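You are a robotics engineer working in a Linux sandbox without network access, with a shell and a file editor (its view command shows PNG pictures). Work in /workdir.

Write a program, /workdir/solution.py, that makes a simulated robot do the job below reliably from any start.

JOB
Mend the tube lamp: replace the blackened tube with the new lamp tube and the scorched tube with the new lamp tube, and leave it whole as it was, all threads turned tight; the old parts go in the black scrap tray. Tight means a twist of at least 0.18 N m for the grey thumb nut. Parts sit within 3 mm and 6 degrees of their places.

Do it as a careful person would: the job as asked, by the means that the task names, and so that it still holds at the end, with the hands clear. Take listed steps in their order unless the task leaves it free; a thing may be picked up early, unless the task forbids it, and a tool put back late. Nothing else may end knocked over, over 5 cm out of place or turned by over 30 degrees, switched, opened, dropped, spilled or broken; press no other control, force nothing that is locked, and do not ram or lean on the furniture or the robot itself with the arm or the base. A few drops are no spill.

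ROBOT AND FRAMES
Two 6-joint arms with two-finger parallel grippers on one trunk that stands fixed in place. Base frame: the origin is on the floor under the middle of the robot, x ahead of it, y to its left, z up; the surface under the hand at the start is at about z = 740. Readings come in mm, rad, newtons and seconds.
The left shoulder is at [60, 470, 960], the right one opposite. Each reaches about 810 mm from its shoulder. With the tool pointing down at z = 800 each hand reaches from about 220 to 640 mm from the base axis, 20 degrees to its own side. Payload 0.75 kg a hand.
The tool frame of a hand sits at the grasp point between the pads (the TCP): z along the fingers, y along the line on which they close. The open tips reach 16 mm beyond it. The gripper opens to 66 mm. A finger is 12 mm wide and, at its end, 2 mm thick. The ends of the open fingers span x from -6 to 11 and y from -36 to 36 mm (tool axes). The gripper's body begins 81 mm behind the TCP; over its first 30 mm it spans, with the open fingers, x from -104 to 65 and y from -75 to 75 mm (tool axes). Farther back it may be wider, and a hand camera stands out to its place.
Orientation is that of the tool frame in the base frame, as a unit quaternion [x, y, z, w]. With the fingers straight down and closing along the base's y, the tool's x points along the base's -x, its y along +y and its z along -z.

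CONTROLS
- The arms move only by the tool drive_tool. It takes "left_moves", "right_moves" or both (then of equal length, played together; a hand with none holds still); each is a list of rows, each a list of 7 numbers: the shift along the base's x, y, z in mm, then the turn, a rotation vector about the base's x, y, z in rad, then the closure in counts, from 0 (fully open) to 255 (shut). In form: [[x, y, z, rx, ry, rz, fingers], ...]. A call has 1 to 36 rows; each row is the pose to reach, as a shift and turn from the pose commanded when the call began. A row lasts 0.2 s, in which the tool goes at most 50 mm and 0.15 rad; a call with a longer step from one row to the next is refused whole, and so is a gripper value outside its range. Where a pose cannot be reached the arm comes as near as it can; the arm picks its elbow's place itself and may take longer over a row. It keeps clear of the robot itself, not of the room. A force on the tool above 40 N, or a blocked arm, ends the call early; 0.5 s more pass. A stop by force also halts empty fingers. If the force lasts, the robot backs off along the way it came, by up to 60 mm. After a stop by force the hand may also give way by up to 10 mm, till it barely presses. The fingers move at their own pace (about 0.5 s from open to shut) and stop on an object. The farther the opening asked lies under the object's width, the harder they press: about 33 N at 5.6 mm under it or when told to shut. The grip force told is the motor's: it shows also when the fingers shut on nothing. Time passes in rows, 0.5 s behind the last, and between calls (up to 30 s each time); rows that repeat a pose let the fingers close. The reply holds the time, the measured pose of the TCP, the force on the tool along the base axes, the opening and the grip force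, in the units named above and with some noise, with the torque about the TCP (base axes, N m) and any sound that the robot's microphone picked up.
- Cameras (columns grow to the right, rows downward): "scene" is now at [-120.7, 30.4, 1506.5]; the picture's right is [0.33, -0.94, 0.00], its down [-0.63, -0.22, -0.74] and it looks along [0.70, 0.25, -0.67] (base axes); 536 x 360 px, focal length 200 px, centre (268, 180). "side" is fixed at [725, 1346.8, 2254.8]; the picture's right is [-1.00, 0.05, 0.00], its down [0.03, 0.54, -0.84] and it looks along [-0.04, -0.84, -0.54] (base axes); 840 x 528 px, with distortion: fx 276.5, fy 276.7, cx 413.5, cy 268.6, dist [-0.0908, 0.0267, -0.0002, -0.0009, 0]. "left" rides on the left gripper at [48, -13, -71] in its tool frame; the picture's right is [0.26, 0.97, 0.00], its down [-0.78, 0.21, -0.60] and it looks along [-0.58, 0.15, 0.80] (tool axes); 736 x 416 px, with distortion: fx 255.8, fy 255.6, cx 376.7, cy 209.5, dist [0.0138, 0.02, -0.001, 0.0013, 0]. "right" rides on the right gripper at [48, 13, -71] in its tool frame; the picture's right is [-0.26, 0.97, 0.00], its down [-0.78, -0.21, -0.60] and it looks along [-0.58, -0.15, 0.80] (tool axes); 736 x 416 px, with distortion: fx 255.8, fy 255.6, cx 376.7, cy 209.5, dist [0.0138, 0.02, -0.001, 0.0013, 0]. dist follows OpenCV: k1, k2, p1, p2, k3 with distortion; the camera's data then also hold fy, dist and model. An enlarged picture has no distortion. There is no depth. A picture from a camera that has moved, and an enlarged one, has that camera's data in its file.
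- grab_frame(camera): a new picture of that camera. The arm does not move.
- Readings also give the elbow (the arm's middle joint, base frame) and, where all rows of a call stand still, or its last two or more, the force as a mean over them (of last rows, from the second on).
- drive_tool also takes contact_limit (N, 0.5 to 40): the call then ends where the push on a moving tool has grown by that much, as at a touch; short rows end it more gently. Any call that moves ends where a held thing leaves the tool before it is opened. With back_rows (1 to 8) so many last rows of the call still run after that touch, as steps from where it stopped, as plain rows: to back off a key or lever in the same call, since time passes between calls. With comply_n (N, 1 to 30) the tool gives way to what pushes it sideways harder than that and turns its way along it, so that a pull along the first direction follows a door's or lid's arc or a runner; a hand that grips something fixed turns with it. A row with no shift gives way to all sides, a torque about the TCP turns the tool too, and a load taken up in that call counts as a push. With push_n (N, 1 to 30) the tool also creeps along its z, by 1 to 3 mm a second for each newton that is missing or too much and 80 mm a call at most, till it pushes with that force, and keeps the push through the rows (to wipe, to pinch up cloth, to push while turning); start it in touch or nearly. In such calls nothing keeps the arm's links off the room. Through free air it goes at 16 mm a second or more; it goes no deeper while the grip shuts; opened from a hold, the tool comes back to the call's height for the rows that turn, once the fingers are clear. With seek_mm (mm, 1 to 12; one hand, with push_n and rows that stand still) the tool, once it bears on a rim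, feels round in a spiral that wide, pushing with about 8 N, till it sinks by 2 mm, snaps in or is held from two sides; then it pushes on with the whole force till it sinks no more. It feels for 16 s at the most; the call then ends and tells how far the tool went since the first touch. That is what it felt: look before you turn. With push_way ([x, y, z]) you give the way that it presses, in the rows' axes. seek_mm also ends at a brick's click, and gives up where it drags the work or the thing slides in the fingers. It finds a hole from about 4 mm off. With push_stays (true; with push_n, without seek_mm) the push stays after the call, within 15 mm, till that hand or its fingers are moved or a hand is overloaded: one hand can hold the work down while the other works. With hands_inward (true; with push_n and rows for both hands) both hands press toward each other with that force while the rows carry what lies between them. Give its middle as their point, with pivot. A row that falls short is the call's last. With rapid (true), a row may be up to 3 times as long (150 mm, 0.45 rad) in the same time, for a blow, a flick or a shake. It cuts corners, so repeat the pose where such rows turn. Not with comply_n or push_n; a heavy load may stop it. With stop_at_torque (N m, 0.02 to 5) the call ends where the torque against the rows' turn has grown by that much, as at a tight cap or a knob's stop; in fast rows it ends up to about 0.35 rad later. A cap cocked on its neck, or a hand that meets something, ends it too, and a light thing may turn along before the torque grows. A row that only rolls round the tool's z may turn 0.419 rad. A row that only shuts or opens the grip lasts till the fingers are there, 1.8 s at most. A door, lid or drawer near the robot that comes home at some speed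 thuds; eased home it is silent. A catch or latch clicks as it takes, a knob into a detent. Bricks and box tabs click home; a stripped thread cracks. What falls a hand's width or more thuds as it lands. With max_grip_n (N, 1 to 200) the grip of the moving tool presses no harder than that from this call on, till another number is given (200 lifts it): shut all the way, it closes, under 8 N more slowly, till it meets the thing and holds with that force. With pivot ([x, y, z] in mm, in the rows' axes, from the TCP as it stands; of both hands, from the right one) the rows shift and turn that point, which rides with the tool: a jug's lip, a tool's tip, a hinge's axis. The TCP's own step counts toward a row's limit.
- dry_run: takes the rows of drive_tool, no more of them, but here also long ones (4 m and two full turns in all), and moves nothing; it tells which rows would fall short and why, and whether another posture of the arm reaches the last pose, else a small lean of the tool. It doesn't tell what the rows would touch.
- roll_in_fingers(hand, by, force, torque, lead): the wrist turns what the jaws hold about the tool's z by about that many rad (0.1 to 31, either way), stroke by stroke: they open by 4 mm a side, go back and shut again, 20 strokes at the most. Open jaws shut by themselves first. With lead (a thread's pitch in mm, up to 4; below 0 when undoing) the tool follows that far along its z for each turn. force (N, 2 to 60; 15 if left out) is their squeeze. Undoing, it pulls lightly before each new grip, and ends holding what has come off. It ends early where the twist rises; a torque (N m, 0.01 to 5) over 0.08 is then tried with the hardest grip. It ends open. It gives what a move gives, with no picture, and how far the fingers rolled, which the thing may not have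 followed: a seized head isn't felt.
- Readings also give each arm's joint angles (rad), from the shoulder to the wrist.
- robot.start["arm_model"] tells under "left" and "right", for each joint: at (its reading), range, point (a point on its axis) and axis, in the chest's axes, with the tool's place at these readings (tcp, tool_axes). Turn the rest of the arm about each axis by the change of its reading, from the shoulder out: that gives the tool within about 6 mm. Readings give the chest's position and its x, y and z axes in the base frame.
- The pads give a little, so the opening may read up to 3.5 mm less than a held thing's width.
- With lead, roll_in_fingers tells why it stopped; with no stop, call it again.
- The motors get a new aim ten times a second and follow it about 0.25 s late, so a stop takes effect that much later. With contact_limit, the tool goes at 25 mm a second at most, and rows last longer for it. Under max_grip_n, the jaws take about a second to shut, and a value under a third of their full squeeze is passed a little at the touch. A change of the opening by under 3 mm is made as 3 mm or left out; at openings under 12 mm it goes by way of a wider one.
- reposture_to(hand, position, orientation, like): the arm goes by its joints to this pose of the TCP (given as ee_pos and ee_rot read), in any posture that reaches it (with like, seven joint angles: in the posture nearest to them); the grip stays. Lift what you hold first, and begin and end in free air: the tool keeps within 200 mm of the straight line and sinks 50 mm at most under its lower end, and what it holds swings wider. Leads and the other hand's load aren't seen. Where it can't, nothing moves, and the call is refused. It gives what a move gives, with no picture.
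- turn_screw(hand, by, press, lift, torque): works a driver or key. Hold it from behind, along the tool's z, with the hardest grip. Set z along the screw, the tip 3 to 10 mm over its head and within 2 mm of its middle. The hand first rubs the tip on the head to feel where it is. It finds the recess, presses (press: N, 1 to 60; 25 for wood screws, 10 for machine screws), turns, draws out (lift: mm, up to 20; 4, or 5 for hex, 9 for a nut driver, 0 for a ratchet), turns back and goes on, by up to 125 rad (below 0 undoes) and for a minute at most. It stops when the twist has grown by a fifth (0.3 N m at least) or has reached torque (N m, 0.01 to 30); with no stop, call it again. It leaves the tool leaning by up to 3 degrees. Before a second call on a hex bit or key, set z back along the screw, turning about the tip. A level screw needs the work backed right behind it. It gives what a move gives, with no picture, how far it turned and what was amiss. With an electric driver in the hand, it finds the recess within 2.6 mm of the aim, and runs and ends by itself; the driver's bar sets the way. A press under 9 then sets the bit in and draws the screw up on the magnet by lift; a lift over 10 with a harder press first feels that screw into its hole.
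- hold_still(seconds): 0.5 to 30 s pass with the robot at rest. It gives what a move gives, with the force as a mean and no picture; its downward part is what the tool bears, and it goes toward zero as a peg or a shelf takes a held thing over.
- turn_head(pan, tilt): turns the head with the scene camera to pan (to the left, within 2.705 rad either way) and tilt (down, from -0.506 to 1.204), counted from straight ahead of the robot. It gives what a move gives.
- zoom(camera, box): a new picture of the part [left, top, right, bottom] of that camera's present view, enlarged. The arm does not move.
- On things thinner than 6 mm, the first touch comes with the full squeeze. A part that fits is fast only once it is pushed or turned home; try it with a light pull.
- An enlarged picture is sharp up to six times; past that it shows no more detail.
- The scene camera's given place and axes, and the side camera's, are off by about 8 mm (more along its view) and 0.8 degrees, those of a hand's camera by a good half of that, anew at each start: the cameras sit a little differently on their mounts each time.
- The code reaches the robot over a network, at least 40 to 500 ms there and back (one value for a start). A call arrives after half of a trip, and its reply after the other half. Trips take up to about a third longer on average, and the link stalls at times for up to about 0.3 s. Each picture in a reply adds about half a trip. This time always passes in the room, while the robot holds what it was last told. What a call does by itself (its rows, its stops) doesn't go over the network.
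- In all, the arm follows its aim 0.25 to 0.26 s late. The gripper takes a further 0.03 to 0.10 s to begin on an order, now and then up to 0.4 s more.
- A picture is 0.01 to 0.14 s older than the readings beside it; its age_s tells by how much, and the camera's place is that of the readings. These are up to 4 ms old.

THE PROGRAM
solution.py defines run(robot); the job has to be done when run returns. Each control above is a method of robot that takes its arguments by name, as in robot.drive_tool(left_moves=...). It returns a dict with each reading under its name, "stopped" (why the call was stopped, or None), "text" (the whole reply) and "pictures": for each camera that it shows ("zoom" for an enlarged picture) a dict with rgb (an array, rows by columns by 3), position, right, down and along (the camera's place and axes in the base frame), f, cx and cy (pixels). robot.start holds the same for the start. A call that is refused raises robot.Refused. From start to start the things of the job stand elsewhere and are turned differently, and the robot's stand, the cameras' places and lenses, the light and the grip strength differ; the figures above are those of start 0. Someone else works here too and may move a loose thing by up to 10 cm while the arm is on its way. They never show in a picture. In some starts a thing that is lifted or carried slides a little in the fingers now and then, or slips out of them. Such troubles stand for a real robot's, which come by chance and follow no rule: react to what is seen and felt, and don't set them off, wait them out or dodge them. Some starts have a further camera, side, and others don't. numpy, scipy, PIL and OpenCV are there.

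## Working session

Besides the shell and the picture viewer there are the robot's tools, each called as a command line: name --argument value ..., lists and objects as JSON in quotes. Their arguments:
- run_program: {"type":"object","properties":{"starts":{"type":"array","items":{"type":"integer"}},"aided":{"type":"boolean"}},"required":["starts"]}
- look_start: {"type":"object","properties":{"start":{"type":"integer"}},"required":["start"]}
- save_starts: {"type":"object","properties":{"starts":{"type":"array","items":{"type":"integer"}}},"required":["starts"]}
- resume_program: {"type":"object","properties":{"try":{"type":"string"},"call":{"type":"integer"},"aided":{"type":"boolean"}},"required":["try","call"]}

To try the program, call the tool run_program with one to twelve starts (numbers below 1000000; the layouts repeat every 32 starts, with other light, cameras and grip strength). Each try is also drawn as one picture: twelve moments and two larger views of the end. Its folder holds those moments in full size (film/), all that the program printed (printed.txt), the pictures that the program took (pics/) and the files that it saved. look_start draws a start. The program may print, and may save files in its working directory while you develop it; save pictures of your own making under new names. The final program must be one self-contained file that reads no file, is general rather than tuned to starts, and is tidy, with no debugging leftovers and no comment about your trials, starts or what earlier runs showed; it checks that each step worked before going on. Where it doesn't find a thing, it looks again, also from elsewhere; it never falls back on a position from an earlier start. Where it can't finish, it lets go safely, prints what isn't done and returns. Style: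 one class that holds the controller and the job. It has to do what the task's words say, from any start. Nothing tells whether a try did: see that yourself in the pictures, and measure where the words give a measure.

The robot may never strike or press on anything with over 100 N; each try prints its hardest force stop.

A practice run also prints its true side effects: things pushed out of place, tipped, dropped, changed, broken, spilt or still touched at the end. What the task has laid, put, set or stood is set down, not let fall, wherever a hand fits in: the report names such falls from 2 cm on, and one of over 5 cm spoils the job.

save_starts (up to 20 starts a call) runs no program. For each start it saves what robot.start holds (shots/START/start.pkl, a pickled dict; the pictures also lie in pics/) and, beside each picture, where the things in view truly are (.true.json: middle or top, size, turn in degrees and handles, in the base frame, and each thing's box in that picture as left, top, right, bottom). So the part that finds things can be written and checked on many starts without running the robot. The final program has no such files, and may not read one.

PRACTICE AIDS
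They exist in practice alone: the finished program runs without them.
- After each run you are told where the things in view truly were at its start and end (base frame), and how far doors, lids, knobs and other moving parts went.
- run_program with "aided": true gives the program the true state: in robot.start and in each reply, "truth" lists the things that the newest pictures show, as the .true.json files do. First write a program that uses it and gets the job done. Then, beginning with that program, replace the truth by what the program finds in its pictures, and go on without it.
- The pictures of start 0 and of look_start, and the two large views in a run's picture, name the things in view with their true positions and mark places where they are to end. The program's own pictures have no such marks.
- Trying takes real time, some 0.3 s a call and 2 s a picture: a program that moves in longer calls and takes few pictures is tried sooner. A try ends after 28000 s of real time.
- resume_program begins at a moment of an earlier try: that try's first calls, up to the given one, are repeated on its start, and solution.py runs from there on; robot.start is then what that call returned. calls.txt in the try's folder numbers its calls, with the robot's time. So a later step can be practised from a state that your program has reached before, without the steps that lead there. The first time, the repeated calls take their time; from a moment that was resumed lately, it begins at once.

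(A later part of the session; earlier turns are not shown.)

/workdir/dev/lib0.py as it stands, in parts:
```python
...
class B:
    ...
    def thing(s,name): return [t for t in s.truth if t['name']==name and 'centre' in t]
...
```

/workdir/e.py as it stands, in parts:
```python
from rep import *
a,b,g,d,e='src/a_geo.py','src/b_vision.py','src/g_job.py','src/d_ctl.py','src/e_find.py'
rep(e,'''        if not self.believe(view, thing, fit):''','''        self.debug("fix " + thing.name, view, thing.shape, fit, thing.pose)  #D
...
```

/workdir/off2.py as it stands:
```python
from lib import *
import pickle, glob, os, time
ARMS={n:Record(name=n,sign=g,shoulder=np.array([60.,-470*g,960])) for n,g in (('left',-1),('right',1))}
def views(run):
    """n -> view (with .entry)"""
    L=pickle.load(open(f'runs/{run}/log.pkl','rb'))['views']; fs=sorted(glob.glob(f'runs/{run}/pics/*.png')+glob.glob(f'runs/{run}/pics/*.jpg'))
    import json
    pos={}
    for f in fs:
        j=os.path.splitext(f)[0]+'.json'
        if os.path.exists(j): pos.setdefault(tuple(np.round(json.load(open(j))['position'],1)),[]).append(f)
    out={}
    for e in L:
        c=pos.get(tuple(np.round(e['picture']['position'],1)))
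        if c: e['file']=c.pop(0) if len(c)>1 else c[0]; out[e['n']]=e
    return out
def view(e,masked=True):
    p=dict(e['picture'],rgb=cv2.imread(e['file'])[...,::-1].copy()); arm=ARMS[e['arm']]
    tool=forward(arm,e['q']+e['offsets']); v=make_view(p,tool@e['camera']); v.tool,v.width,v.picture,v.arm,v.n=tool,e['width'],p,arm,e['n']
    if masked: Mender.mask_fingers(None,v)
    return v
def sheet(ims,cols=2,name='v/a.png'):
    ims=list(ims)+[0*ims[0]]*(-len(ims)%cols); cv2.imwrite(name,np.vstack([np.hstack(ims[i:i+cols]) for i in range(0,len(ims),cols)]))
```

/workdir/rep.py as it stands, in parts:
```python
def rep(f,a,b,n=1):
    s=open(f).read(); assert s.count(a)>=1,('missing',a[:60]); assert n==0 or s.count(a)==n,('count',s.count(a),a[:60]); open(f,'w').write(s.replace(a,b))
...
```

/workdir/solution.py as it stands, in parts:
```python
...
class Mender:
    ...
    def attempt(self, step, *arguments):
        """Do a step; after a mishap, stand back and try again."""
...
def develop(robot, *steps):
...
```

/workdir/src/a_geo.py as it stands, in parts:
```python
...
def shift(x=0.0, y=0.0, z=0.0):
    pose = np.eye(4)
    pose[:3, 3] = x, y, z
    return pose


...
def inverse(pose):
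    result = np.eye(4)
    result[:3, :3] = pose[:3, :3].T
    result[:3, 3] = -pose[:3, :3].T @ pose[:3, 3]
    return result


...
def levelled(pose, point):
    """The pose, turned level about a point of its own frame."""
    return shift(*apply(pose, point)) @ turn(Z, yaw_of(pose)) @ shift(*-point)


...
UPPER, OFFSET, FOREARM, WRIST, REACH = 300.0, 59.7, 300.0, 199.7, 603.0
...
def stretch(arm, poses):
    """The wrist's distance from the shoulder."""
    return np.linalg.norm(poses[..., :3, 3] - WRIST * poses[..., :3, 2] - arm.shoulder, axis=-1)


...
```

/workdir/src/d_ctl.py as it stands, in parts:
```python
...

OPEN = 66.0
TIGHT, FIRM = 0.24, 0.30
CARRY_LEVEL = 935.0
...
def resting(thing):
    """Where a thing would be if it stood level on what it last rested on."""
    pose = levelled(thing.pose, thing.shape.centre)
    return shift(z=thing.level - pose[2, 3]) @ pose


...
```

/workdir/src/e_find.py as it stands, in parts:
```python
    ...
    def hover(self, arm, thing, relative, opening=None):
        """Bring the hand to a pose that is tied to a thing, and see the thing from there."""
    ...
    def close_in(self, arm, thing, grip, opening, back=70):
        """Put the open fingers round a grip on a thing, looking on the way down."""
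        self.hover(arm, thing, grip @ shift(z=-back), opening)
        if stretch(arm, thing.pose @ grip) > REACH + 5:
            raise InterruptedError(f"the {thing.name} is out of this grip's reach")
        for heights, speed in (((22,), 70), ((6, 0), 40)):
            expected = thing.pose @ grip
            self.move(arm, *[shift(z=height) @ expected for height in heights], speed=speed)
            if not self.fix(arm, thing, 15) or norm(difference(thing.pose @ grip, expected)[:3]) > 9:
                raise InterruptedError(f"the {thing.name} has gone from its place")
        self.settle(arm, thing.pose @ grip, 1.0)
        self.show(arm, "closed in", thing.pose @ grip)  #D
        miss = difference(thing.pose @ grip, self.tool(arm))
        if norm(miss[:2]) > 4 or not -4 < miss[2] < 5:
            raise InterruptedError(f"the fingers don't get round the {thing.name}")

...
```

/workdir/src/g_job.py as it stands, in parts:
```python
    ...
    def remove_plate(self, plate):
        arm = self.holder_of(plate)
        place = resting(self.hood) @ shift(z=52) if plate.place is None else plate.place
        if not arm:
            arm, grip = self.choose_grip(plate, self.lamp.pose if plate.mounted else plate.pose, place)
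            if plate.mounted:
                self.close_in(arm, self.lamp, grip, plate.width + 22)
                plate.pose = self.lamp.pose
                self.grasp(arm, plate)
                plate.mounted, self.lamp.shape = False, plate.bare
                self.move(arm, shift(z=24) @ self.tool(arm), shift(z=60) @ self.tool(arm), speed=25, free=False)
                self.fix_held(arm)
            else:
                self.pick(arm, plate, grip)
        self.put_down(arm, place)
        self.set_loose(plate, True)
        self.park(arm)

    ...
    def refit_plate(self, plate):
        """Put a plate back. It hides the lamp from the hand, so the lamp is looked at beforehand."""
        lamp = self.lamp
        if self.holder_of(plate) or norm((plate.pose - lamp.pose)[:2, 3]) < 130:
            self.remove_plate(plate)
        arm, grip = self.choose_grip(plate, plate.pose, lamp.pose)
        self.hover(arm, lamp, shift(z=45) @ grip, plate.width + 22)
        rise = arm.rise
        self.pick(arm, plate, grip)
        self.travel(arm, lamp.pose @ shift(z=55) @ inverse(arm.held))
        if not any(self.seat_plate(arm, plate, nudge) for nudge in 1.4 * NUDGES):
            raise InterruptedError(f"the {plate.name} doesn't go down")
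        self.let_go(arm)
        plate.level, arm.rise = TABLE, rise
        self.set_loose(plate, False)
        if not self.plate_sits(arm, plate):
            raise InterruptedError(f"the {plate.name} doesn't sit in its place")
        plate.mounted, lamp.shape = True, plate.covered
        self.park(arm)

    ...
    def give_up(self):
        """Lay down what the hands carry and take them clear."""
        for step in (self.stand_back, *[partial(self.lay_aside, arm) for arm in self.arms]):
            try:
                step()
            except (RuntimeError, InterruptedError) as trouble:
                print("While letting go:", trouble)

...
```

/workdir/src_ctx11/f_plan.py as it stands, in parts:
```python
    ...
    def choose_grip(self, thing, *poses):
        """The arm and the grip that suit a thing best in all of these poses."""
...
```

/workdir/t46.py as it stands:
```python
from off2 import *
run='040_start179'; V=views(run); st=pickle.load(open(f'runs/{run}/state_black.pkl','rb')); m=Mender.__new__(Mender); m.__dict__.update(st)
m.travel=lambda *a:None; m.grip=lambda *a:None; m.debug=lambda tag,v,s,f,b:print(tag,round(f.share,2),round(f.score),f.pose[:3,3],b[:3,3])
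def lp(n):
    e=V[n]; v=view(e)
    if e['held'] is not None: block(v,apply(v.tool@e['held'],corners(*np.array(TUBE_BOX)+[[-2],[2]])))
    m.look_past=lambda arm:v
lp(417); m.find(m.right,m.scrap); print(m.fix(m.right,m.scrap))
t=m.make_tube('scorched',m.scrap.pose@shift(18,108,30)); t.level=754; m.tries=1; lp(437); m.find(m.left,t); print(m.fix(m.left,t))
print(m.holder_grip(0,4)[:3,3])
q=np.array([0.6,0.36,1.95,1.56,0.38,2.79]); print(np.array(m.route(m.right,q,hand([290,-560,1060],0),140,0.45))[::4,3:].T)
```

```bash
cd /workdir && python3 - <<'E'
from rep import *
rep('src/e_find.py','''        """Put the open fingers round a grip on a thing, looking on the way down."""
        self.hover(arm, thing, grip @ shift(z=-back), opening)
''','''        """Put the open fingers round a grip on a thing, looking on the way down.

        If the arm is too short to follow the thing's slant, it is taken as if it lay level."""
        self.hover(arm, thing, grip @ shift(z=-back), opening)
        if stretch(arm, shift(z=45) @ thing.pose @ grip) > REACH:
            grip = inverse(thing.pose) @ levelled(thing.pose, grip[:3, 3]) @ grip
''')
rep('src/g_job.py','''self.choose_grip(plate, self.lamp.pose if plate.mounted else plate.pose, place)''','''self.choose_grip(plate, resting(self.lamp if plate.mounted else plate), place)''')
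rep('src/g_job.py','''self.choose_grip(plate, plate.pose, lamp.pose)''','''self.choose_grip(plate, resting(plate), resting(lamp))''')
rep('src/g_job.py','except (RuntimeError, InterruptedError) as trouble','except TROUBLES as trouble',2)
rep('src/d_ctl.py','''OPEN = 66.0
''','''# A mishap after which a step is tried again raises InterruptedError; the other troubles end the job.
TROUBLES = (InterruptedError, RuntimeError, ValueError, LookupError)
OPEN = 66.0
''')
E
cat mk.sh; cat dev/all.py; ls dev; tail -22 runs/042_start211/out.txt | cut -c1-170; grep CHECKPOINT runs/042_start211/out.txt
```

```text
#!/bin/bash
# usage: mk.sh dev/xN.py [state.pkl] -> solution.py with dev tail
cat src/[a-y]_*.py dev/devlib.py > lib.py; cp lib.py solution.py
if [ -n "$2" ]; then python3 -c "
import base64,zlib,sys; print('STATE=%r'%base64.b64encode(zlib.compress(open('$2','rb').read())))" >> solution.py; fi
cat $1 >> solution.py; python3 -m py_compile solution.py
def run(robot):
    develop(robot, lambda m: m.mend())
all.py
devlib.py
e1.py
e2.py
e3.py
e4.py
e5.py
e6.py
e7.py
kin_part.py
lib0.py
x1.py
x10.py
x2.py
x3.py
x4.py
x5.py
x50.py
x51.py
x6.py
x60.py
x7.py
x8.py
x9.py
CHECKPOINT change_tubes 480 1008.2
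  [483] r fix lamp share 0.92 sup 290 sc 195 cov 0.36 sp 0.2 moved [ 0.2 -0.   0.2] [ 0.3 -0.2 -0.1]
  [486] r fix reflector share 0.99 sup 119 sc 85 cov 0.59 sp 0.3 moved [ 2.6  2.  -6.1] [-10.5  -0.6   0.8]
  [488] r fix reflector share 0.97 sup 113 sc 82 cov 0.57 sp 0.4 moved [-0.6  0.5  0.1] [ 0. -0. -0.]
Trying again: the reflector is out of this grip's reach
Traceback (most recent call last):
  File "solution.py", line 2103, in mend
    step()
    ~~~~^^
  File "solution.py", line 2079, in close_up
    self.attempt(self.refit_plate, plate)
    ~~~~~~~~~~~~^^^^^^^^^^^^^^^^^^^^^^^^^
  File "solution.py", line 2051, in attempt
    return step(*arguments)
  File "solution.py", line 1800, in refit_plate
    arm, grip = self.choose_grip(plate, plate.pose, lamp.pose)
                ~~~~~~~~~~~~~~~~^^^^^^^^^^^^^^^^^^^^^^^^^^^^^^
  File "solution.py", line 1370, in choose_grip
    raise RuntimeError(f"the {thing.name} is out of reach")
RuntimeError: the reflector is out of reach
Stopped because the reflector is out of reach. Not done: close the lamp; put the lamp back in its place.
ALL DONE
CHECKPOINT survey 68 127.7
CHECKPOINT map_table 68 127.7
CHECKPOINT arrange_bench 68 127.7
CHECKPOINT nuts 195 408.2
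CHECKPOINT open_up 236 500.2
CHECKPOINT black 365 761.4
CHECKPOINT scorc 478 1000.9
CHECKPOINT change_tubes 480 1008.2
```

```bash
cd /workdir && cat dev/x60.py; cat dev/devlib.py; cat final.sh
```

```text
def probe(m):
    m.nuts = [make_thing("nut", nut_model(), NUT_BOX, m.lamp.pose, width=24.4, squeeze=25, slip=(2, 1, 2, 1, 1, 0.1),
                                floors=(0, FLANGE + 3), swing=0, side=side, height=0.0, mounted=True) for side in SIDES]
    for nut in m.nuts:
        nut.arm = m.arms[int((np.minimum(m.nut_margins(m.lamp.pose, nut.side), 0.2) + [0.01, 0]).argmax())]
    nut = m.nuts[0]
    plan = m.plan_strokes(nut); arm, lamp = plan.arm, m.lamp
    m.close_in(arm, lamp, inverse(lamp.pose) @ m.on_stud(plan, 15, 0.5), 44)
    def tell(tag):
        m.look(arm)
        T = [t for t in m.truth if 'nut' in t['name']]
        T.sort(key=lambda t: norm(np.array(t['centre']) - m.tool(arm)[:3, 3]))
        m.show(arm, f"{tag} twist {m.twist(arm):.2f} yaw {np.degrees(difference(m.tool(arm), m.on_stud(plan, 0, 0))[5]):.1f} nut {T and T[0]['yaw']}", m.stud(arm, nut.side))
        return T
    print(tell('open'))
    m.grip(arm, 0, 200)
    for h in np.arange(16, 50, 2.0):
        m.move(arm, m.on_stud(plan, h, 0.5), free=False); tell(f'undo {h}')
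    for h in np.arange(47, -50, -2.0):
        m.move(arm, m.on_stud(plan, h, 0.5), free=False); tell(f'do {h}')
    m.leave_nut(arm)
    print(tell('end'))
def run(robot):
    develop(robot, 'survey', 'map_table', 'arrange_bench', probe)

# ---- dev only
import pickle, time, sys, contextlib, traceback, base64, zlib
np.set_printoptions(precision=1, suppress=True, linewidth=190)
def draw(view, items, sc=1):
    im = cv2.resize(cv2.cvtColor(view.picture['rgb'], cv2.COLOR_RGB2BGR), None, fx=sc, fy=sc, interpolation=cv2.INTER_CUBIC)
    for shape, pose in items:
        s = project(view, shape, pose)
        if not len(s.spots): continue
        find_edges(view, s, 3); miss = abs(s.found - (s.spots * s.normal).sum(1)[:, None]); good = ((miss < 1.3) & (s.belief > 0)).any(1)
        for p, g, c in zip(s.spots, good, s.clear):
            if c: cv2.circle(im, tuple(np.int32(((p + .5) * sc - .5) * 16)), 13, (0, 170, 0) if g else (0, 0, 255), -1, cv2.LINE_AA, 4)
    return im
class Dev(Mender):
    def __init__(s, robot):
        s.truth = robot.start.get('truth'); s.ncall = 0; s.log = []; s.moves = []
        class Tap:
            start = robot.start
            Refused = robot.Refused
            def __getattr__(t, name):
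                def f(**k):
                    s.ncall += 1
                    r = getattr(robot, name)(**k)
                    if r.get('truth'): s.truth = r['truth']
                    extra = [l for l in r['text'].split('\n') if not l.startswith(('time_s', 'left_', 'right_', 'chest', 'head pan', 'picture', 'stops so far')) and 'joints allow' not in l and l.strip()]
                    if extra and name != 'grab_frame': print(f'    <{s.ncall}>', ' '.join(extra)[:200])
                    return r
                return f
        super().__init__(Tap())
    def look(s, arm, masked=True):
        v = super().look(arm, masked)
        v.n = s.ncall
        p = {k: x for k, x in v.picture.items() if k != 'rgb'}
        s.log.append(dict(n=s.ncall, arm=arm.name, q=v.q, offsets=arm.offsets.copy(), camera=arm.camera.copy(), width=v.width, picture=p, held=arm.held if arm.thing else None, lamp=s.lamp and s.lamp.pose, items=[]))
        return v
    def note(s, arm, goal, free):
        r = s.reading
        s.moves.append(dict(n=s.ncall, arm=arm.name, q=s.joints(arm), goal=goal, cmd=arm.command.copy(), way=arm.way.copy(), free=free, F=r[arm.name + '_wrist_force'], T=r[arm.name + '_torque']))
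    def debug(s, tag, view, shape, fit, before):
        d = inverse(before @ shift(*shape.centre)) @ fit.pose @ shift(*shape.centre)
        print(f'  [{view.n}] {view.arm.name[0]} {tag} share {fit.share:.2f} sup {fit.support:.0f} sc {fit.score:.0f} cov {fit.cover:.2f} sp {max(fit.spread[:2]):.1f} moved', d[:3, 3], np.degrees(rotvec(d)))
        for e in s.log:
            if e['n'] == view.n: e['items'].append((tag, inverse(view.pose) @ fit.pose))
        cv2.imwrite(f'd{view.n:04d}_{tag.replace(" ", "_")}.jpg', draw(view, [(shape, fit.pose)]))
    def show(s, arm, tag='', frame=np.eye(4)):
        r = s.reading; T = inverse(frame) @ s.tool(arm); h = arm.name
        print(f"[{s.ncall}] {h[0]} {tag} t={r['time_s']:.0f} p={T[:3,3]} F={np.array(r[h+'_wrist_force'])} Tz={r[h+'_torque'][2]} w={r[h+'_gripper_width']} f={r[h+'_finger_force']}")
    def tubes(s, tag, name='lamp tube'):
        if s.truth is None: return
        T = s.truth or []
        L = [t for t in T if t['name'] == 'tube lamp']
        print('   TRUTH', tag, L and (L[0]['centre'], L[0]['yaw']), L and [(apply(inverse(shift(*L[0]['centre']) @ turn(Z, L[0]['yaw'])), t['centre']).round().tolist(), t['yaw'], t['tilt']) for t in T if t['name'] == name])
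    def checkpoint(s, name):
        st = {k: v for k, v in s.__dict__.items() if k not in ('robot', 'reading', 'views', 'moves', 'log', 'truth', 'replies')}
        pickle.dump(st, open(f'state_{name}.pkl', 'wb')); print('CHECKPOINT', name, s.ncall, s.reading['time_s'])
    def restore(s):
        n = s.ncall; s.__dict__.update(pickle.loads(zlib.decompress(base64.b64decode(STATE)))); s.ncall += n
        for t in [s.lamp, s.hood, s.reflector, s.stock, s.scrap, *getattr(s, 'nuts', [])]:
            if t: vars(t).update({**vars(make_thing('', 0, 0, t.pose)), **vars(t)})
        if s.reflector: s.reflector.way, s.hood.way = REFLECTOR_WAY, HOOD_WAY
    def dump(s):
        pickle.dump(dict(views=s.log, moves=s.moves), open('log.pkl', 'wb'))
def develop(robot, *steps):
    with open('out.txt', 'w', buffering=1) as out, contextlib.redirect_stdout(out):
        m = Dev(robot)
        try:
            if 'STATE' in globals(): m.restore()
            for step in steps:
                step(m) if callable(step) else (getattr(m, step)(), m.checkpoint(step))
            print('ALL DONE')
        except Exception: traceback.print_exc(file=out)
        finally: m.dump()
#!/bin/bash
# final build -> $1 (default solution.py)
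out=${1:-solution.py}
{ cat src/[a-y]_*.py | grep -v '#D$'; printf '\n\ndef run(robot):\n    Mender(robot).mend()\n'; } > $out
python3 -m py_compile $out && python3 chk.py $out; wc -l $out; awk 'length>120' $out | wc -l
```

```bash
cd /workdir && cat > dev/x61.py <<'E'
def run(robot):
    develop(robot, lambda m: m.attempt(m.refit_plate, m.reflector))
E
./mk.sh dev/x61.py runs/042_start211/state_change_tubes.pkl && python3 chk.py solution.py | head; ./py t46.py
```

```text
unused local side find_edges
unused local score search
unused local label wood_likeness
unused local width finger_hulls
unused local blade finger_hulls
unused local root finger_hulls
unused local offset moved
unused local goal press
unused local arm map_table
unused local view askew
find scrap tray 1.0 39 [ 400.  -179.   739.6] [ 402.  -179.5  737.2]
fix scrap tray 1.0 31 [ 399.7 -178.8  739.9] [ 400.  -179.   739.6]
True
find scorched 0.81 52 [ 504.4 -212.3  765.7] [ 503.3 -213.8  770.1]
fix scorched 0.79 55 [ 504.4 -212.2  766.8] [ 504.4 -212.3  765.7]
True
holder 0 [ 36. 124.] (20, 30, 0) 32.0 0.17
[ 39.8 124.  126. ]
[[ 1.6  1.6  1.5  1.3  1.   0.7  0.4  0.2  0.1 -0. ]
 [ 0.4  0.4  0.5  0.7  0.8  1.   1.3  1.4  1.5  1.5]
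 [ 2.8  2.6  2.1  1.7  1.3  0.8  0.3 -0.  -0.3 -0.4]]
```

resume_program --try "042_start211" --call 480 --aided true

```text
start 211: the program ran to its end; ended at 1082 s after 39 calls; force stops 0; side effects: none; picture: runs/043_start211/film.png
truly, at the start (base frame, mm): tube lamp middle [458.0, 93.0, 799.0], turned -118.0 degrees; lamp hood middle [428.0, 108.0, 851.0], turned -118.0 degrees; lamp tube middle [423.0, 583.0, 762.0], turned -106.0 degrees; lamp tube middle [407.0, 527.0, 762.0], turned -106.0 degrees; grey thumb nut middle [485.0, 216.0, 855.0], turned -118.0 degrees; grey thumb nut middle [372.0, 0.0, 855.0], turned -118.0 degrees; black scrap tray top [401.0, -174.0, 744.0], turned -99.0 degrees; black scrap tray middle [401.0, -174.0, 755.0], turned -99.0 degrees
truly, at the end (base frame, mm): tube lamp middle [458.0, 86.0, 799.0], turned -115.0 degrees; lamp reflector middle [428.0, 102.0, 819.0], turned -115.0 degrees; lamp hood middle [595.0, 366.0, 763.0], turned -119.0 degrees; lamp tube middle [479.0, 159.0, 806.0], turned -115.0 degrees; lamp tube middle [459.0, 114.0, 806.0], turned -115.0 degrees; lamp tube middle [438.0, 68.0, 806.0], turned -115.0 degrees; grey thumb nut middle [432.0, 415.0, 747.0], turned -104.0 degrees; grey thumb nut middle [415.0, -303.0, 747.0], turned -163.0 degrees; blackened tube middle [406.0, -147.0, 753.0], turned 81.0 degrees; scorched tube middle [400.0, -198.0, 753.0], turned -98.0 degrees; black scrap tray top [401.0, -174.0, 744.0], turned -99.0 degrees; blue tube tray middle [418.0, 554.0, 752.0], turned -106.0 degrees
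```

```bash
cd /workdir && cut -c1-170 runs/043_start211/out.txt; ./final.sh v/final.py | tail -2; awk 'length>120 {print FILENAME": "FNR": "length}' src/*.py | wc -l; grep -v '#D$' -h src/*.py | awk 'length>120'
```

```text
  [485] r fix lamp share 0.92 sup 290 sc 198 cov 0.36 sp 0.2 moved [0.1 0.  0.1] [ 0.3 -0.2 -0.1]
  [488] r fix reflector share 0.98 sup 116 sc 83 cov 0.58 sp 0.3 moved [ 2.4  2.  -6.1] [-10.4  -0.6   0.7]
  [490] r fix reflector share 0.97 sup 113 sc 82 cov 0.57 sp 0.4 moved [-0.2  0.6  0.3] [ 0. -0.  0.]
  [492] r fix reflector share 0.91 sup 105 sc 73 cov 0.49 sp 0.2 moved [-0.2 -0.9 -0.3] [ 0.3  0.  -0. ]
  [494] r fix reflector share 0.88 sup 89 sc 60 cov 0.44 sp 0.3 moved [-1.4  0.1 -0.2] [-0.1 -0.1  0.2]
[497] r closed in t=1039 p=[1.1 0.3 1.2] F=[-6.2 -2.8  4.6] Tz=-0.09 w=26.1 f=0.1
[498] r grasped reflector t=1040 p=[  2.7  -0.5 106.5] F=[-9.2 -2.9  5.6] Tz=-0.02 w=8.4 f=32.7
      loose 38.9 0.94 tight 33.5 0.92
  [500] r held reflector share 0.94 sup 59 sc 39 cov 0.31 sp 0.3 moved [-1.   0.2  2.6] [-0.9  0.6  0.2]
      loose 35.3 0.89 tight 29.6 0.81
  [502] r held reflector share 0.89 sup 56 sc 35 cov 0.29 sp 0.2 moved [ 2.   0.1 -2.8] [-0.   0.3 -0.3]
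[509] r lead [ 1.8 -0.6 12.9] t=1060 p=[  2.6  -1.4 119.7] F=[ -8.1 -12.2  -1. ] Tz=-0.02 w=7.2 f=33.2
[510] r way [1.6 0.4 5. ] [ 2.5 -2.1 -0.1] short -0.0 t=1062 p=[  2.4  -0.5 111.8] F=[-0.4 -1.   2.8] Tz=0.04 w=7.2 f=33.4
[511] r way [-1.7 -0.2  4.7] [ 2.6 -2.  -0.2] short -0.3 t=1064 p=[ -0.8  -1.1 111.5] F=[ -9.2 -13.9   1.4] Tz=-0.07 w=7.2 f=32.9
[512] r way [-1.3 -0.3  3. ] [ 2.4  0.5 -0.2] short 2.0 t=1065 p=[  0.3  -1.1 109.8] F=[ 8.3 13.2 -1.5] Tz=0.05 w=7.2 f=32.9
[513] r way [ 0.6 -1.3  1.6] [ 2.6  0.2 -0.4] short 0.6 t=1067 p=[  2.1  -2.2 108.4] F=[ 0.2 -5.9  3.2] Tz=0.02 w=7.2 f=33.1
[514] r way [-1.6 -1.  -0.7] [ 0.2  0.2 -0.1] short 2.3 t=1068 p=[ -0.1  -1.2 106.1] F=[ -7.3 -13.2   1.4] Tz=-0.01 w=7.2 f=32.7
   sits [-0.6 -0.8  0.3] [-0.1  1.2  0.5] [1.1 0.3 0.1] [0.2 0.1 0.2] 0.98 83 0.87
   TRUTH sits ([458.0, 86.0, 799.0], -115.0) [([-2.0, -34.0, 20.0], -115.0, 0)]
ALL DONE
2082 v/final.py
30
40
    return Record(total=shows.sum(), points=points[index], spots=spots[index], seam=shape.seam[index], rim=shape.rim[index],
    weight = np.concatenate([s.weight * s.clear * np.where(s.washed_out & (s.match.max(1) < 0.5), 0.25, 1) for _, s in used])
                    starts.append((score[v, u], about(eye, rotation(np.cross(sight, unit(centre + slide - eye)))) @ base))
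        tints.append(np.where((blind | (image.min(2) > 215))[..., None], np.nan, tint(image) - white).astype(np.float32))
                     "swing": 60, "tilts": (), "shuns": (), "cover": 0.33, "doubt": STANDING, "mounted": False, "socket": None, **handling})
                error = difference(lamp @ shift(z=FLANGE), forward(arm, q + offsets[arm.name]) @ relative @ shift(z=FLANGE))
                if line_of_sight[2] < -0.55 and pose[2, 3] > floor and pose[0, 3] > 200 and self.margin(arm, pose) > 0.08:
        for arm, targets in ((self.left, [(420, 720), (600, 620), (420, 500), (600, 380), (430, 300), (440, 150), (430, 0)]),
        fits = self.best_fit(self.views[3:7] + self.views[-4:], shape, (280, -200), (620, 480), np.arange(-170, -9, 4.0),
                 if fit.share > 0.65 and fit.score > 0.5 * fits[0].score and norm(fit.pose[:3, 3] - fits[0].pose[:3, 3]) < 120]
        return all(norm(middle_of(thing, pose) - middle_of(thing, other)) > 17 for box, other in others if box == thing.box)
        return max((locate(view, thing.shape, guess, thing.doubt, reach) for guess in guesses), key=lambda fit: fit.score)
                if rival.share > max(fit.share + 0.05, 0.75) and rival.score > fit.score + 3 and self.is_apart(thing, rival.pose):
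        rivals = [locate(view, thing.shape, near @ about(thing.shape.centre, rotation(np.radians(tilt))), (8, 8, 8, 4, 4, 4), 25)
        slipped = max((locate(view, thing.shape, view.tool @ about(PAD, turn(Y, tilt)) @ between_pads(arm.held), thing.slip, 25)
        places = [shift(x, y, FLANGE) for x in range(-75, 116, 38) for y in (114 - brace, 128 - brace)] + [shift(124, y, 88) for y in (-45, 45)]
        busy = [lamp @ SOCKETS[socket] @ shift(0, y, z) @ BASE_GRIP for y, z in ((2, 0), (-18, 0), (-18, 35), (0, 35), (-30, 70), (-30, 120))]
        points = MAP_POINTS[::2, ::2][(np.minimum(room, self.from_clutter)[::2, ::2] > 80) & (self.from_edge[::2, ::2] > 50)]
        poses = np.array([shift(*share * step[:3]) @ here @ rotation(share * step[3:]) for share in np.linspace(0, 1, 9)])
        cost = np.linalg.norm(lamps[:, :2, 3] - here[:2, 3], axis=1) + 3 * np.degrees(np.arccos(np.clip(lamps[:, :2, 0] @ here[:2, 0], -1, 1)))
            gap = np.minimum(clear[usable], least(depths(~footprint(lamps[k], LAMP_BOX)), hoods[usable], HOOD_BOX) - 6 * (k > 0))
        plates = [Record(pose=plate.place, box=plate.box) for plate in (self.hood, self.reflector) if plate.place is not None]
        return make_thing(name, shape, box, self.lamp.pose, squeeze=200, mounted=True, slip=(5, 0.7, 3, 1.5, 3, 1), tilts=TILTS,
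        self.reflector = self.make_plate("reflector", reflector_model(), REFLECTOR_BOX, 88.5, width=7.2, floors=(0, 30, -37.5, -57),
        rolls = solve(arm, np.array([self.stud(arm, nut.side) @ turn(Z, h) @ NUT_GRIP for h in headings]))[:, 5] - arm.offsets[5]
        return Record(arm=arm, side=nut.side, first=free[0], last=free[-1], span=(free[-1] - free[0]) / 360, grip=NUT_GRIP)
            self.play(arm, 0.0, self.stroke(plan, plan.first, plan.last, nut.height, plan.span), rapid=True, max_grip_n=25)
        self.move(arm, shift(*-18 * lamp.pose[:3, 1]) @ self.tool(arm), speed=10 + 20 * self.tries, free=False, force=-4 * Z)
        fit = max((locate(view, tube_model(with_plug=False), seat @ pose, (1, 2, 0.7, 1.5, 0.5, 1), 8) for pose in (shift(), DROOP)),
        self.move(arm, within_reach(arm, shift(z=max(900 - self.tool(arm)[2, 3], 5)) @ self.tool(arm)), speed=50, free=False)
```

```bash
cd /workdir && cat src/b_vision.py
```

```text
# ---------------------------------------------------------------- edge models and pictures

def edge(points, along, faces, radius=0.0, kind="edge"):
    """Samples of one edge. kind: edge, seam (a dark line), rim (dark to its left) or outline (of a cylinder)."""
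    points = np.array(points, float)
    spread = lambda value: np.broadcast_to(np.array(value, float), points.shape)
    fill = lambda value: np.full(len(points), value)
    return dict(points=points, along=spread(along), face1=spread(faces[0]), face2=spread(faces[-1]),
                radius=fill(float(radius)), seam=fill(kind == "seam"), rim=fill(kind == "rim"),
                outline=fill(kind == "outline"),
                pitch=fill(np.linalg.norm(np.diff(points, axis=0), axis=1).mean()))


def line(start, end, faces, count, **options):
    start, end = np.array(start, float), np.array(end, float)
    steps = (np.arange(count)[:, None] + 0.5) / count
    return edge(start + steps * (end - start), unit(end - start), faces, **options)


def ring(centre, radius, count):
    angles = np.arange(count) * 2 * np.pi / count
    radial = np.c_[np.cos(angles), np.sin(angles), 0 * angles]
    return edge(centre + radius * radial, np.cross(Z, radial), [Z])


def model(edges, solids=(), centre=(0, 0, 0)):
    fields = {key: np.concatenate([e[key] for e in edges]) for key in edges[0]}
    return Record(solids=[np.array(s, float) for s in solids], centre=np.array(centre, float), **fields)


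def hidden(points, eye, solids):
    sight = eye - points
    sight[abs(sight) < 1e-6] = 1e-6
    length = np.linalg.norm(sight, axis=1)
    result = np.zeros(len(points), bool)
    for low, high in solids:
        a, b = (low + 0.7 - points) / sight, (high - 0.7 - points) / sight
        enter, leave = np.minimum(a, b).max(1), np.maximum(a, b).min(1)
        result |= (leave > np.maximum(enter, 0)) & (enter < 1) & (leave * length > 1.5)
    return result


def seen_from(shape, eye):
    """The model's edge points as they appear from an eye, and which of them show."""
    sight = unit(eye - shape.points)
    a, b = (sight * shape.face1).sum(1), (sight * shape.face2).sum(1)
    outward = unit(np.cross(sight, shape.along))
    outward *= np.where(((shape.face1 + shape.face2) * outward).sum(1) < 0, -1, 1)[:, None]
    shows = np.where(shape.radius != 0, (np.minimum(a, b) < 0.1) & (np.maximum(a, b) > -0.1),
                     np.maximum(a, b) > 0.08) | shape.outline
    points = shape.points + outward * shape.radius[:, None]
    return points, shows & ~hidden(points, eye, shape.solids)


def make_view(picture, pose):
    image = cv2.GaussianBlur(np.ascontiguousarray(picture["rgb"], np.uint8), (0, 0), 0.8)
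    return Record(pose=pose, image=image, size=np.array(image.shape[1::-1]),
                  focal=np.array([picture["f"], picture.get("fy", picture["f"])], float),
                  centre=np.array([picture["cx"], picture["cy"]]) - 0.5,
                  lens=np.array(picture.get("dist", np.zeros(5)), float),
                  blocked=np.zeros(image.shape[:2], np.uint8))


def pixels(view, points):
    local = apply(inverse(view.pose), points)
    depth = np.maximum(local[..., 2], 2.0)
    x, y, k = local[..., 0] / depth, local[..., 1] / depth, view.lens
    r = np.minimum(x * x + y * y, 4)
    scale = 1 + r * (k[0] + r * k[1])
    return np.stack([x * scale + 2 * k[2] * x * y + k[3] * (r + 2 * x * x),
                     y * scale + k[2] * (r + 2 * y * y) + 2 * k[3] * x * y], -1) * view.focal + view.centre


def in_picture(view, spots, margin=4):
    return ((spots > margin) & (spots < view.size - 1 - margin)).all(-1)


def is_clear(view, spots):
    cells = np.clip(spots, 0, view.size - 1).astype(int)
    return in_picture(view, spots) & (view.blocked[cells[..., 1], cells[..., 0]] == 0)


def block(view, points):
    """Mark what the convex hull of the points covers in a view."""
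    spots = np.clip(pixels(view, points), -20000, 20000)
    cv2.fillConvexPoly(view.blocked, cv2.convexHull(spots.astype(np.int32)), 1)


def project(view, shape, pose):
    points, shows = seen_from(shape, apply(inverse(pose), view.pose[:3, 3]))
    world = apply(pose, points)
    depth = apply(inverse(view.pose), world)[:, 2]
    spots = pixels(view, world)
    tangent = pixels(view, world + shape.along @ pose[:3, :3].T) - spots
    length = np.linalg.norm(tangent, axis=1)
    index = np.flatnonzero(shows & (depth > 20) & (length * depth > 0.2 * view.focal[0]) & in_picture(view, spots))
    return Record(total=shows.sum(), points=points[index], spots=spots[index], seam=shape.seam[index], rim=shape.rim[index],
                  normal=unit(tangent[index])[:, ::-1] * [-1, 1], clear=is_clear(view, spots[index]),
                  weight=np.minimum(1, length * shape.pitch / 5)[index])


def find_edges(view, samples, reach):
    """The four strongest edges across each sample: their places along its normal, and a belief in each."""
    steps = np.arange(-reach - 2, reach + 3)
    grid = (samples.spots[:, None] + steps[:, None] * samples.normal[:, None]).astype(np.float32)
    side = (samples.normal[:, None, ::-1] * [1, -1]).astype(np.float32)
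    profile = np.mean([cv2.remap(view.image, grid + k * side, None, cv2.INTER_LINEAR, borderMode=cv2.BORDER_REPLICATE)
                       for k in (-3, -1.5, 0, 1.5, 3)], axis=0, dtype=np.float32)
    blocked = cv2.remap(view.blocked, grid, None, cv2.INTER_NEAREST, borderValue=1)[:, 2:-2]
    grey = np.pad(profile.mean(2), ((0, 0), (1, 1)), "edge")
    strength = np.where(samples.seam[:, None], np.minimum(grey[:, 4:], grey[:, :-4]) - grey[:, 2:-2],
                        np.linalg.norm(profile[:, 2:] - profile[:, :-2], axis=2) / 2)
    strength = np.where(samples.rim[:, None], grey[:, 3:-1] - grey[:, 1:-3] - 8, strength)
    a, b, c = strength[:, :-2], strength[:, 1:-1], strength[:, 2:]
    peaks = np.where((b >= a) & (b > c) & (b > 2) & (blocked == 0), b, 0) * samples.clear[:, None]
    places = steps[2:-2] + 0.5 * (a - c) / np.minimum(a - 2 * b + c, -1e-6)
    best = np.argsort(-peaks, axis=1)[:, :4]
    peaks = np.take_along_axis(peaks, best, 1)
    samples.found = (samples.spots * samples.normal).sum(1)[:, None] + np.take_along_axis(places, best, 1)
    samples.belief = peaks / (peaks + 5)
    samples.washed_out = profile.min((1, 2)) > 240


def track(views, shape, guess, doubt, reaches=(14, 7, 4, 3), start=None):
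    """Fit a model's pose to the edges in the views. doubt: mm and degrees along the model's axes.

    The result tells the share of the edges in view that match, and how much of the whole model they cover."""
    prior = np.diag(1 / np.r_[doubt[:3], np.radians(doubt[3:])] ** 2)
    pose = guess if start is None else start
    offset = about(-shape.centre, inverse(guess) @ pose)
    x = np.r_[offset[:3, 3], rotvec(offset)]
    for reach in reaches:
        used = [(view, project(view, shape, pose)) for view in views]
        used = [(view, s) for view, s in used if s.clear.sum() > 3]
        if not used:
            return Record(pose=guess, score=0.0, share=0.0, support=0.0, cover=0.0, spread=np.array(doubt))
        for view, s in used:
            find_edges(view, s, reach)
        for blur in np.geomspace(reach * 0.6, max(reach * 0.22, 0.7), 5):
            matrix, pull = prior.copy(), -prior @ x
            for view, s in used:
                probes = s.points + np.vstack([np.zeros(3), 0.1 * np.eye(3)])[:, None]
                across = (pixels(view, apply(pose, probes)) * s.normal).sum(2)
                slope = (across[1:] - across[0]).T / 0.1
                s.rows = np.c_[slope, np.cross(s.points - shape.centre, slope)]
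                s.miss = s.found - across[0][:, None]
                match = s.belief * np.exp(-0.5 * (s.miss / blur) ** 2)
                s.match = match / (match.sum(1)[:, None] + 0.15)
                weight = 0.3 * s.weight / blur ** 2
                matrix += s.rows.T @ (s.rows * (weight * s.match.sum(1))[:, None])
                pull += s.rows.T @ (weight * (s.match * s.miss).sum(1))
            x = x + np.linalg.solve(matrix, pull)
            pose = guess @ about(shape.centre, shift(*x[:3]) @ rotation(x[3:]))
    match = np.concatenate([s.match.max(1) for _, s in used])
    weight = np.concatenate([s.weight * s.clear * np.where(s.washed_out & (s.match.max(1) < 0.5), 0.25, 1) for _, s in used])
    support = weight @ (match > 0.5)
    return Record(pose=pose, score=weight @ (1.5 * match - 0.5) - 0.5 * x @ prior @ x, support=support,
                  share=support / weight.sum(), cover=(match > 0.5).sum() / sum(s.total for _, s in used),
                  spread=np.sqrt(np.diag(np.linalg.inv(matrix))) * [1, 1, 1, 57.3, 57.3, 57.3])


def edge_maps(image, blocked, blur):
    """For eight directions, how much of an edge with that normal lies near each pixel."""
    gx, gy = cv2.Sobel(image, cv2.CV_32F, 1, 0) / 8, cv2.Sobel(image, cv2.CV_32F, 0, 1) / 8
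    total = np.sqrt((gx ** 2 + gy ** 2).sum(2))
    maps = []
    for angle in np.arange(8) * np.pi / 8:
        part = np.linalg.norm(gx * np.float32(np.cos(angle)) + gy * np.float32(np.sin(angle)), axis=2)
        part = np.where((part > 0.93 * total) & (blocked == 0), part / (part + 6), 0).astype(np.float32)
        maps.append(cv2.GaussianBlur(cv2.dilate(part, np.ones((3, 3))), (0, 0), blur))
    return np.array(maps)


def direction_bins(normals):
    return np.round(np.arctan2(normals[:, 1], normals[:, 0]) / np.pi * 8).astype(int) % 8


def peaks_of(score, count, apart=9):
    rows, columns = np.nonzero(score == cv2.dilate(score, np.ones((apart, apart))))
    order = np.argsort(-score[rows, columns])[:count]
    return list(zip(rows[order], columns[order]))


def locate(view, shape, guess, doubt, reach=30, swing=False):
    """Like track, but first slides the model over the picture by up to `reach` pixels.

    With swing, the camera's own turn is in doubt as well as the thing's place."""
    maps = np.pad(edge_maps(view.image, view.blocked, 2), ((0, 0), (reach, reach), (reach, reach)))
    eye, centre = view.pose[:3, 3], apply(guess, shape.centre)
    sight, leeway = unit(centre - eye), guess[:3, :3] * doubt[:3]
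    slope = (pixels(view, centre + 0.01 * leeway.T) - pixels(view, centre)).T / 0.01
    gain = leeway @ np.linalg.pinv(slope)
    depth_step = sight * min(10, 1 / norm(np.linalg.solve(leeway, sight)))
    starts = []
    for nearer in (0, -1, 1):
        for spin in (0, -doubt[5], doubt[5]):
            base = shift(*nearer * depth_step) @ guess @ about(shape.centre, turn(Z, spin))
            s = project(view, shape, base)
            score = np.zeros((2 * reach + 1, 2 * reach + 1), np.float32)
            for (u, v), k, weight in zip(s.spots.astype(int) + reach, direction_bins(s.normal), s.weight):
                score += weight * maps[k, v - reach:v + reach + 1, u - reach:u + reach + 1]
            for v, u in peaks_of(score, 3):
                slide = gain @ [u - reach, v - reach]
                starts.append((score[v, u], shift(*slide) @ base))
                if swing:
                    starts.append((score[v, u], about(eye, rotation(np.cross(sight, unit(centre + slide - eye)))) @ base))
    starts = [guess] + [pose for _, pose in sorted(starts, key=lambda start: -start[0])[:16 if swing else 8]]
    best = max((track([view], shape, guess, doubt, (8, 4, 3), start) for start in starts), key=lambda fit: fit.score)
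    return max(best, track([view], shape, guess, doubt, start=best.pose), key=lambda fit: fit.score)


def top_view(view, height, low, high, cell):
    """The view laid on a level plane: the picture, and where it shows nothing."""
    xs, ys = np.meshgrid(np.arange(low[0], high[0], cell), np.arange(low[1], high[1], cell))
    points = np.dstack([xs, ys, np.full(xs.shape, height)])
    spots = pixels(view, points)
    steep = unit(view.pose[:3, 3] - points)[..., 2] > 0.5
    shown = is_clear(view, spots) & steep & (apply(inverse(view.pose), points)[..., 2] > 20)
    return cv2.remap(view.image, spots.astype(np.float32), None, cv2.INTER_LINEAR), (~shown).astype(np.uint8)


def search(view, shape, low, high, yaws, cell, count, floor=TABLE):
    """Places where a model might stand on a floor, from a view laid on the plane of its top."""
    level = shape.centre[2]
    points, shows = seen_from(shape, shape.centre + 2000 * Z)
    shows &= (abs(points[:, 2] - level) < 10) & (abs(shape.along[:, 2]) < 0.5)
    margin = int(np.linalg.norm(points[shows, :2], axis=1).max() / cell) + 2
    image, blind = top_view(view, floor + level, np.array(low) - margin * cell, np.array(high) + margin * cell, cell)
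    blind = cv2.dilate(blind, np.ones((3, 3)))
    maps = np.where(blind, np.float32(0.08), edge_maps(image, blind, 1.5))
    height, width = np.array(blind.shape) - 2 * margin
    scores = np.zeros((len(yaws), height, width), np.float32)
    for score, yaw in zip(scores, yaws):
        spots = np.round(apply(turn(Z, yaw), points[shows])[:, :2] / cell).astype(int) + margin
        bins = direction_bins(apply(turn(Z, yaw + 90), shape.along[shows]))
        for (u, v), k, pitch in zip(spots, bins, shape.pitch[shows]):
            score += np.float32(pitch) * maps[k, v:v + height, u:u + width]
    return [shift(low[0] + u * cell, low[1] + v * cell, floor) @ turn(Z, yaws[scores[:, v, u].argmax()])
            for v, u in peaks_of(scores.max(0), count, 5)]


def tint(colours):
    """Redness and yellowness, whatever the brightness."""
    return -np.diff(np.log(np.asarray(colours) + 8.0), axis=-1)


def wood_likeness(views, lamp):
    """For one camera's views laid on the table: near 1 where they show wood, less elsewhere, nan where blind."""
    label = apply(lamp, [[s * 115, y, FLANGE] for s in SIDES for y in (105, 120, 135)])
    white = np.median(tint(np.concatenate([sample(view, label) for view in views] + [[[200] * 3]])), axis=0)
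    tints = []
    for view in views:
        view = Record(**{**vars(view), "blocked": view.blocked.copy()})
        block(view, apply(lamp, corners(*LAMP_BOX)))
        image, blind = top_view(view, TABLE, MAP_LOW, MAP_HIGH, MAP_CELL)
        tints.append(np.where((blind | (image.min(2) > 215))[..., None], np.nan, tint(image) - white).astype(np.float32))
    tints = np.array(tints)
    middle = tints[:, (abs(MAP_POINTS[..., :2] - [450, 150]) < [150, 500]).all(2)].reshape(-1, 2)
    wood = np.median(middle[middle[:, 1] > np.nanmedian(middle[:, 1])], axis=0)
    return (tints @ wood - abs(tints @ [wood[1], -wood[0]])) / (wood @ wood)


def sample(view, points):
    spots = pixels(view, points)
    cells = spots[is_clear(view, spots)].round().astype(int)
    return view.image[cells[:, 1], cells[:, 0]]
```

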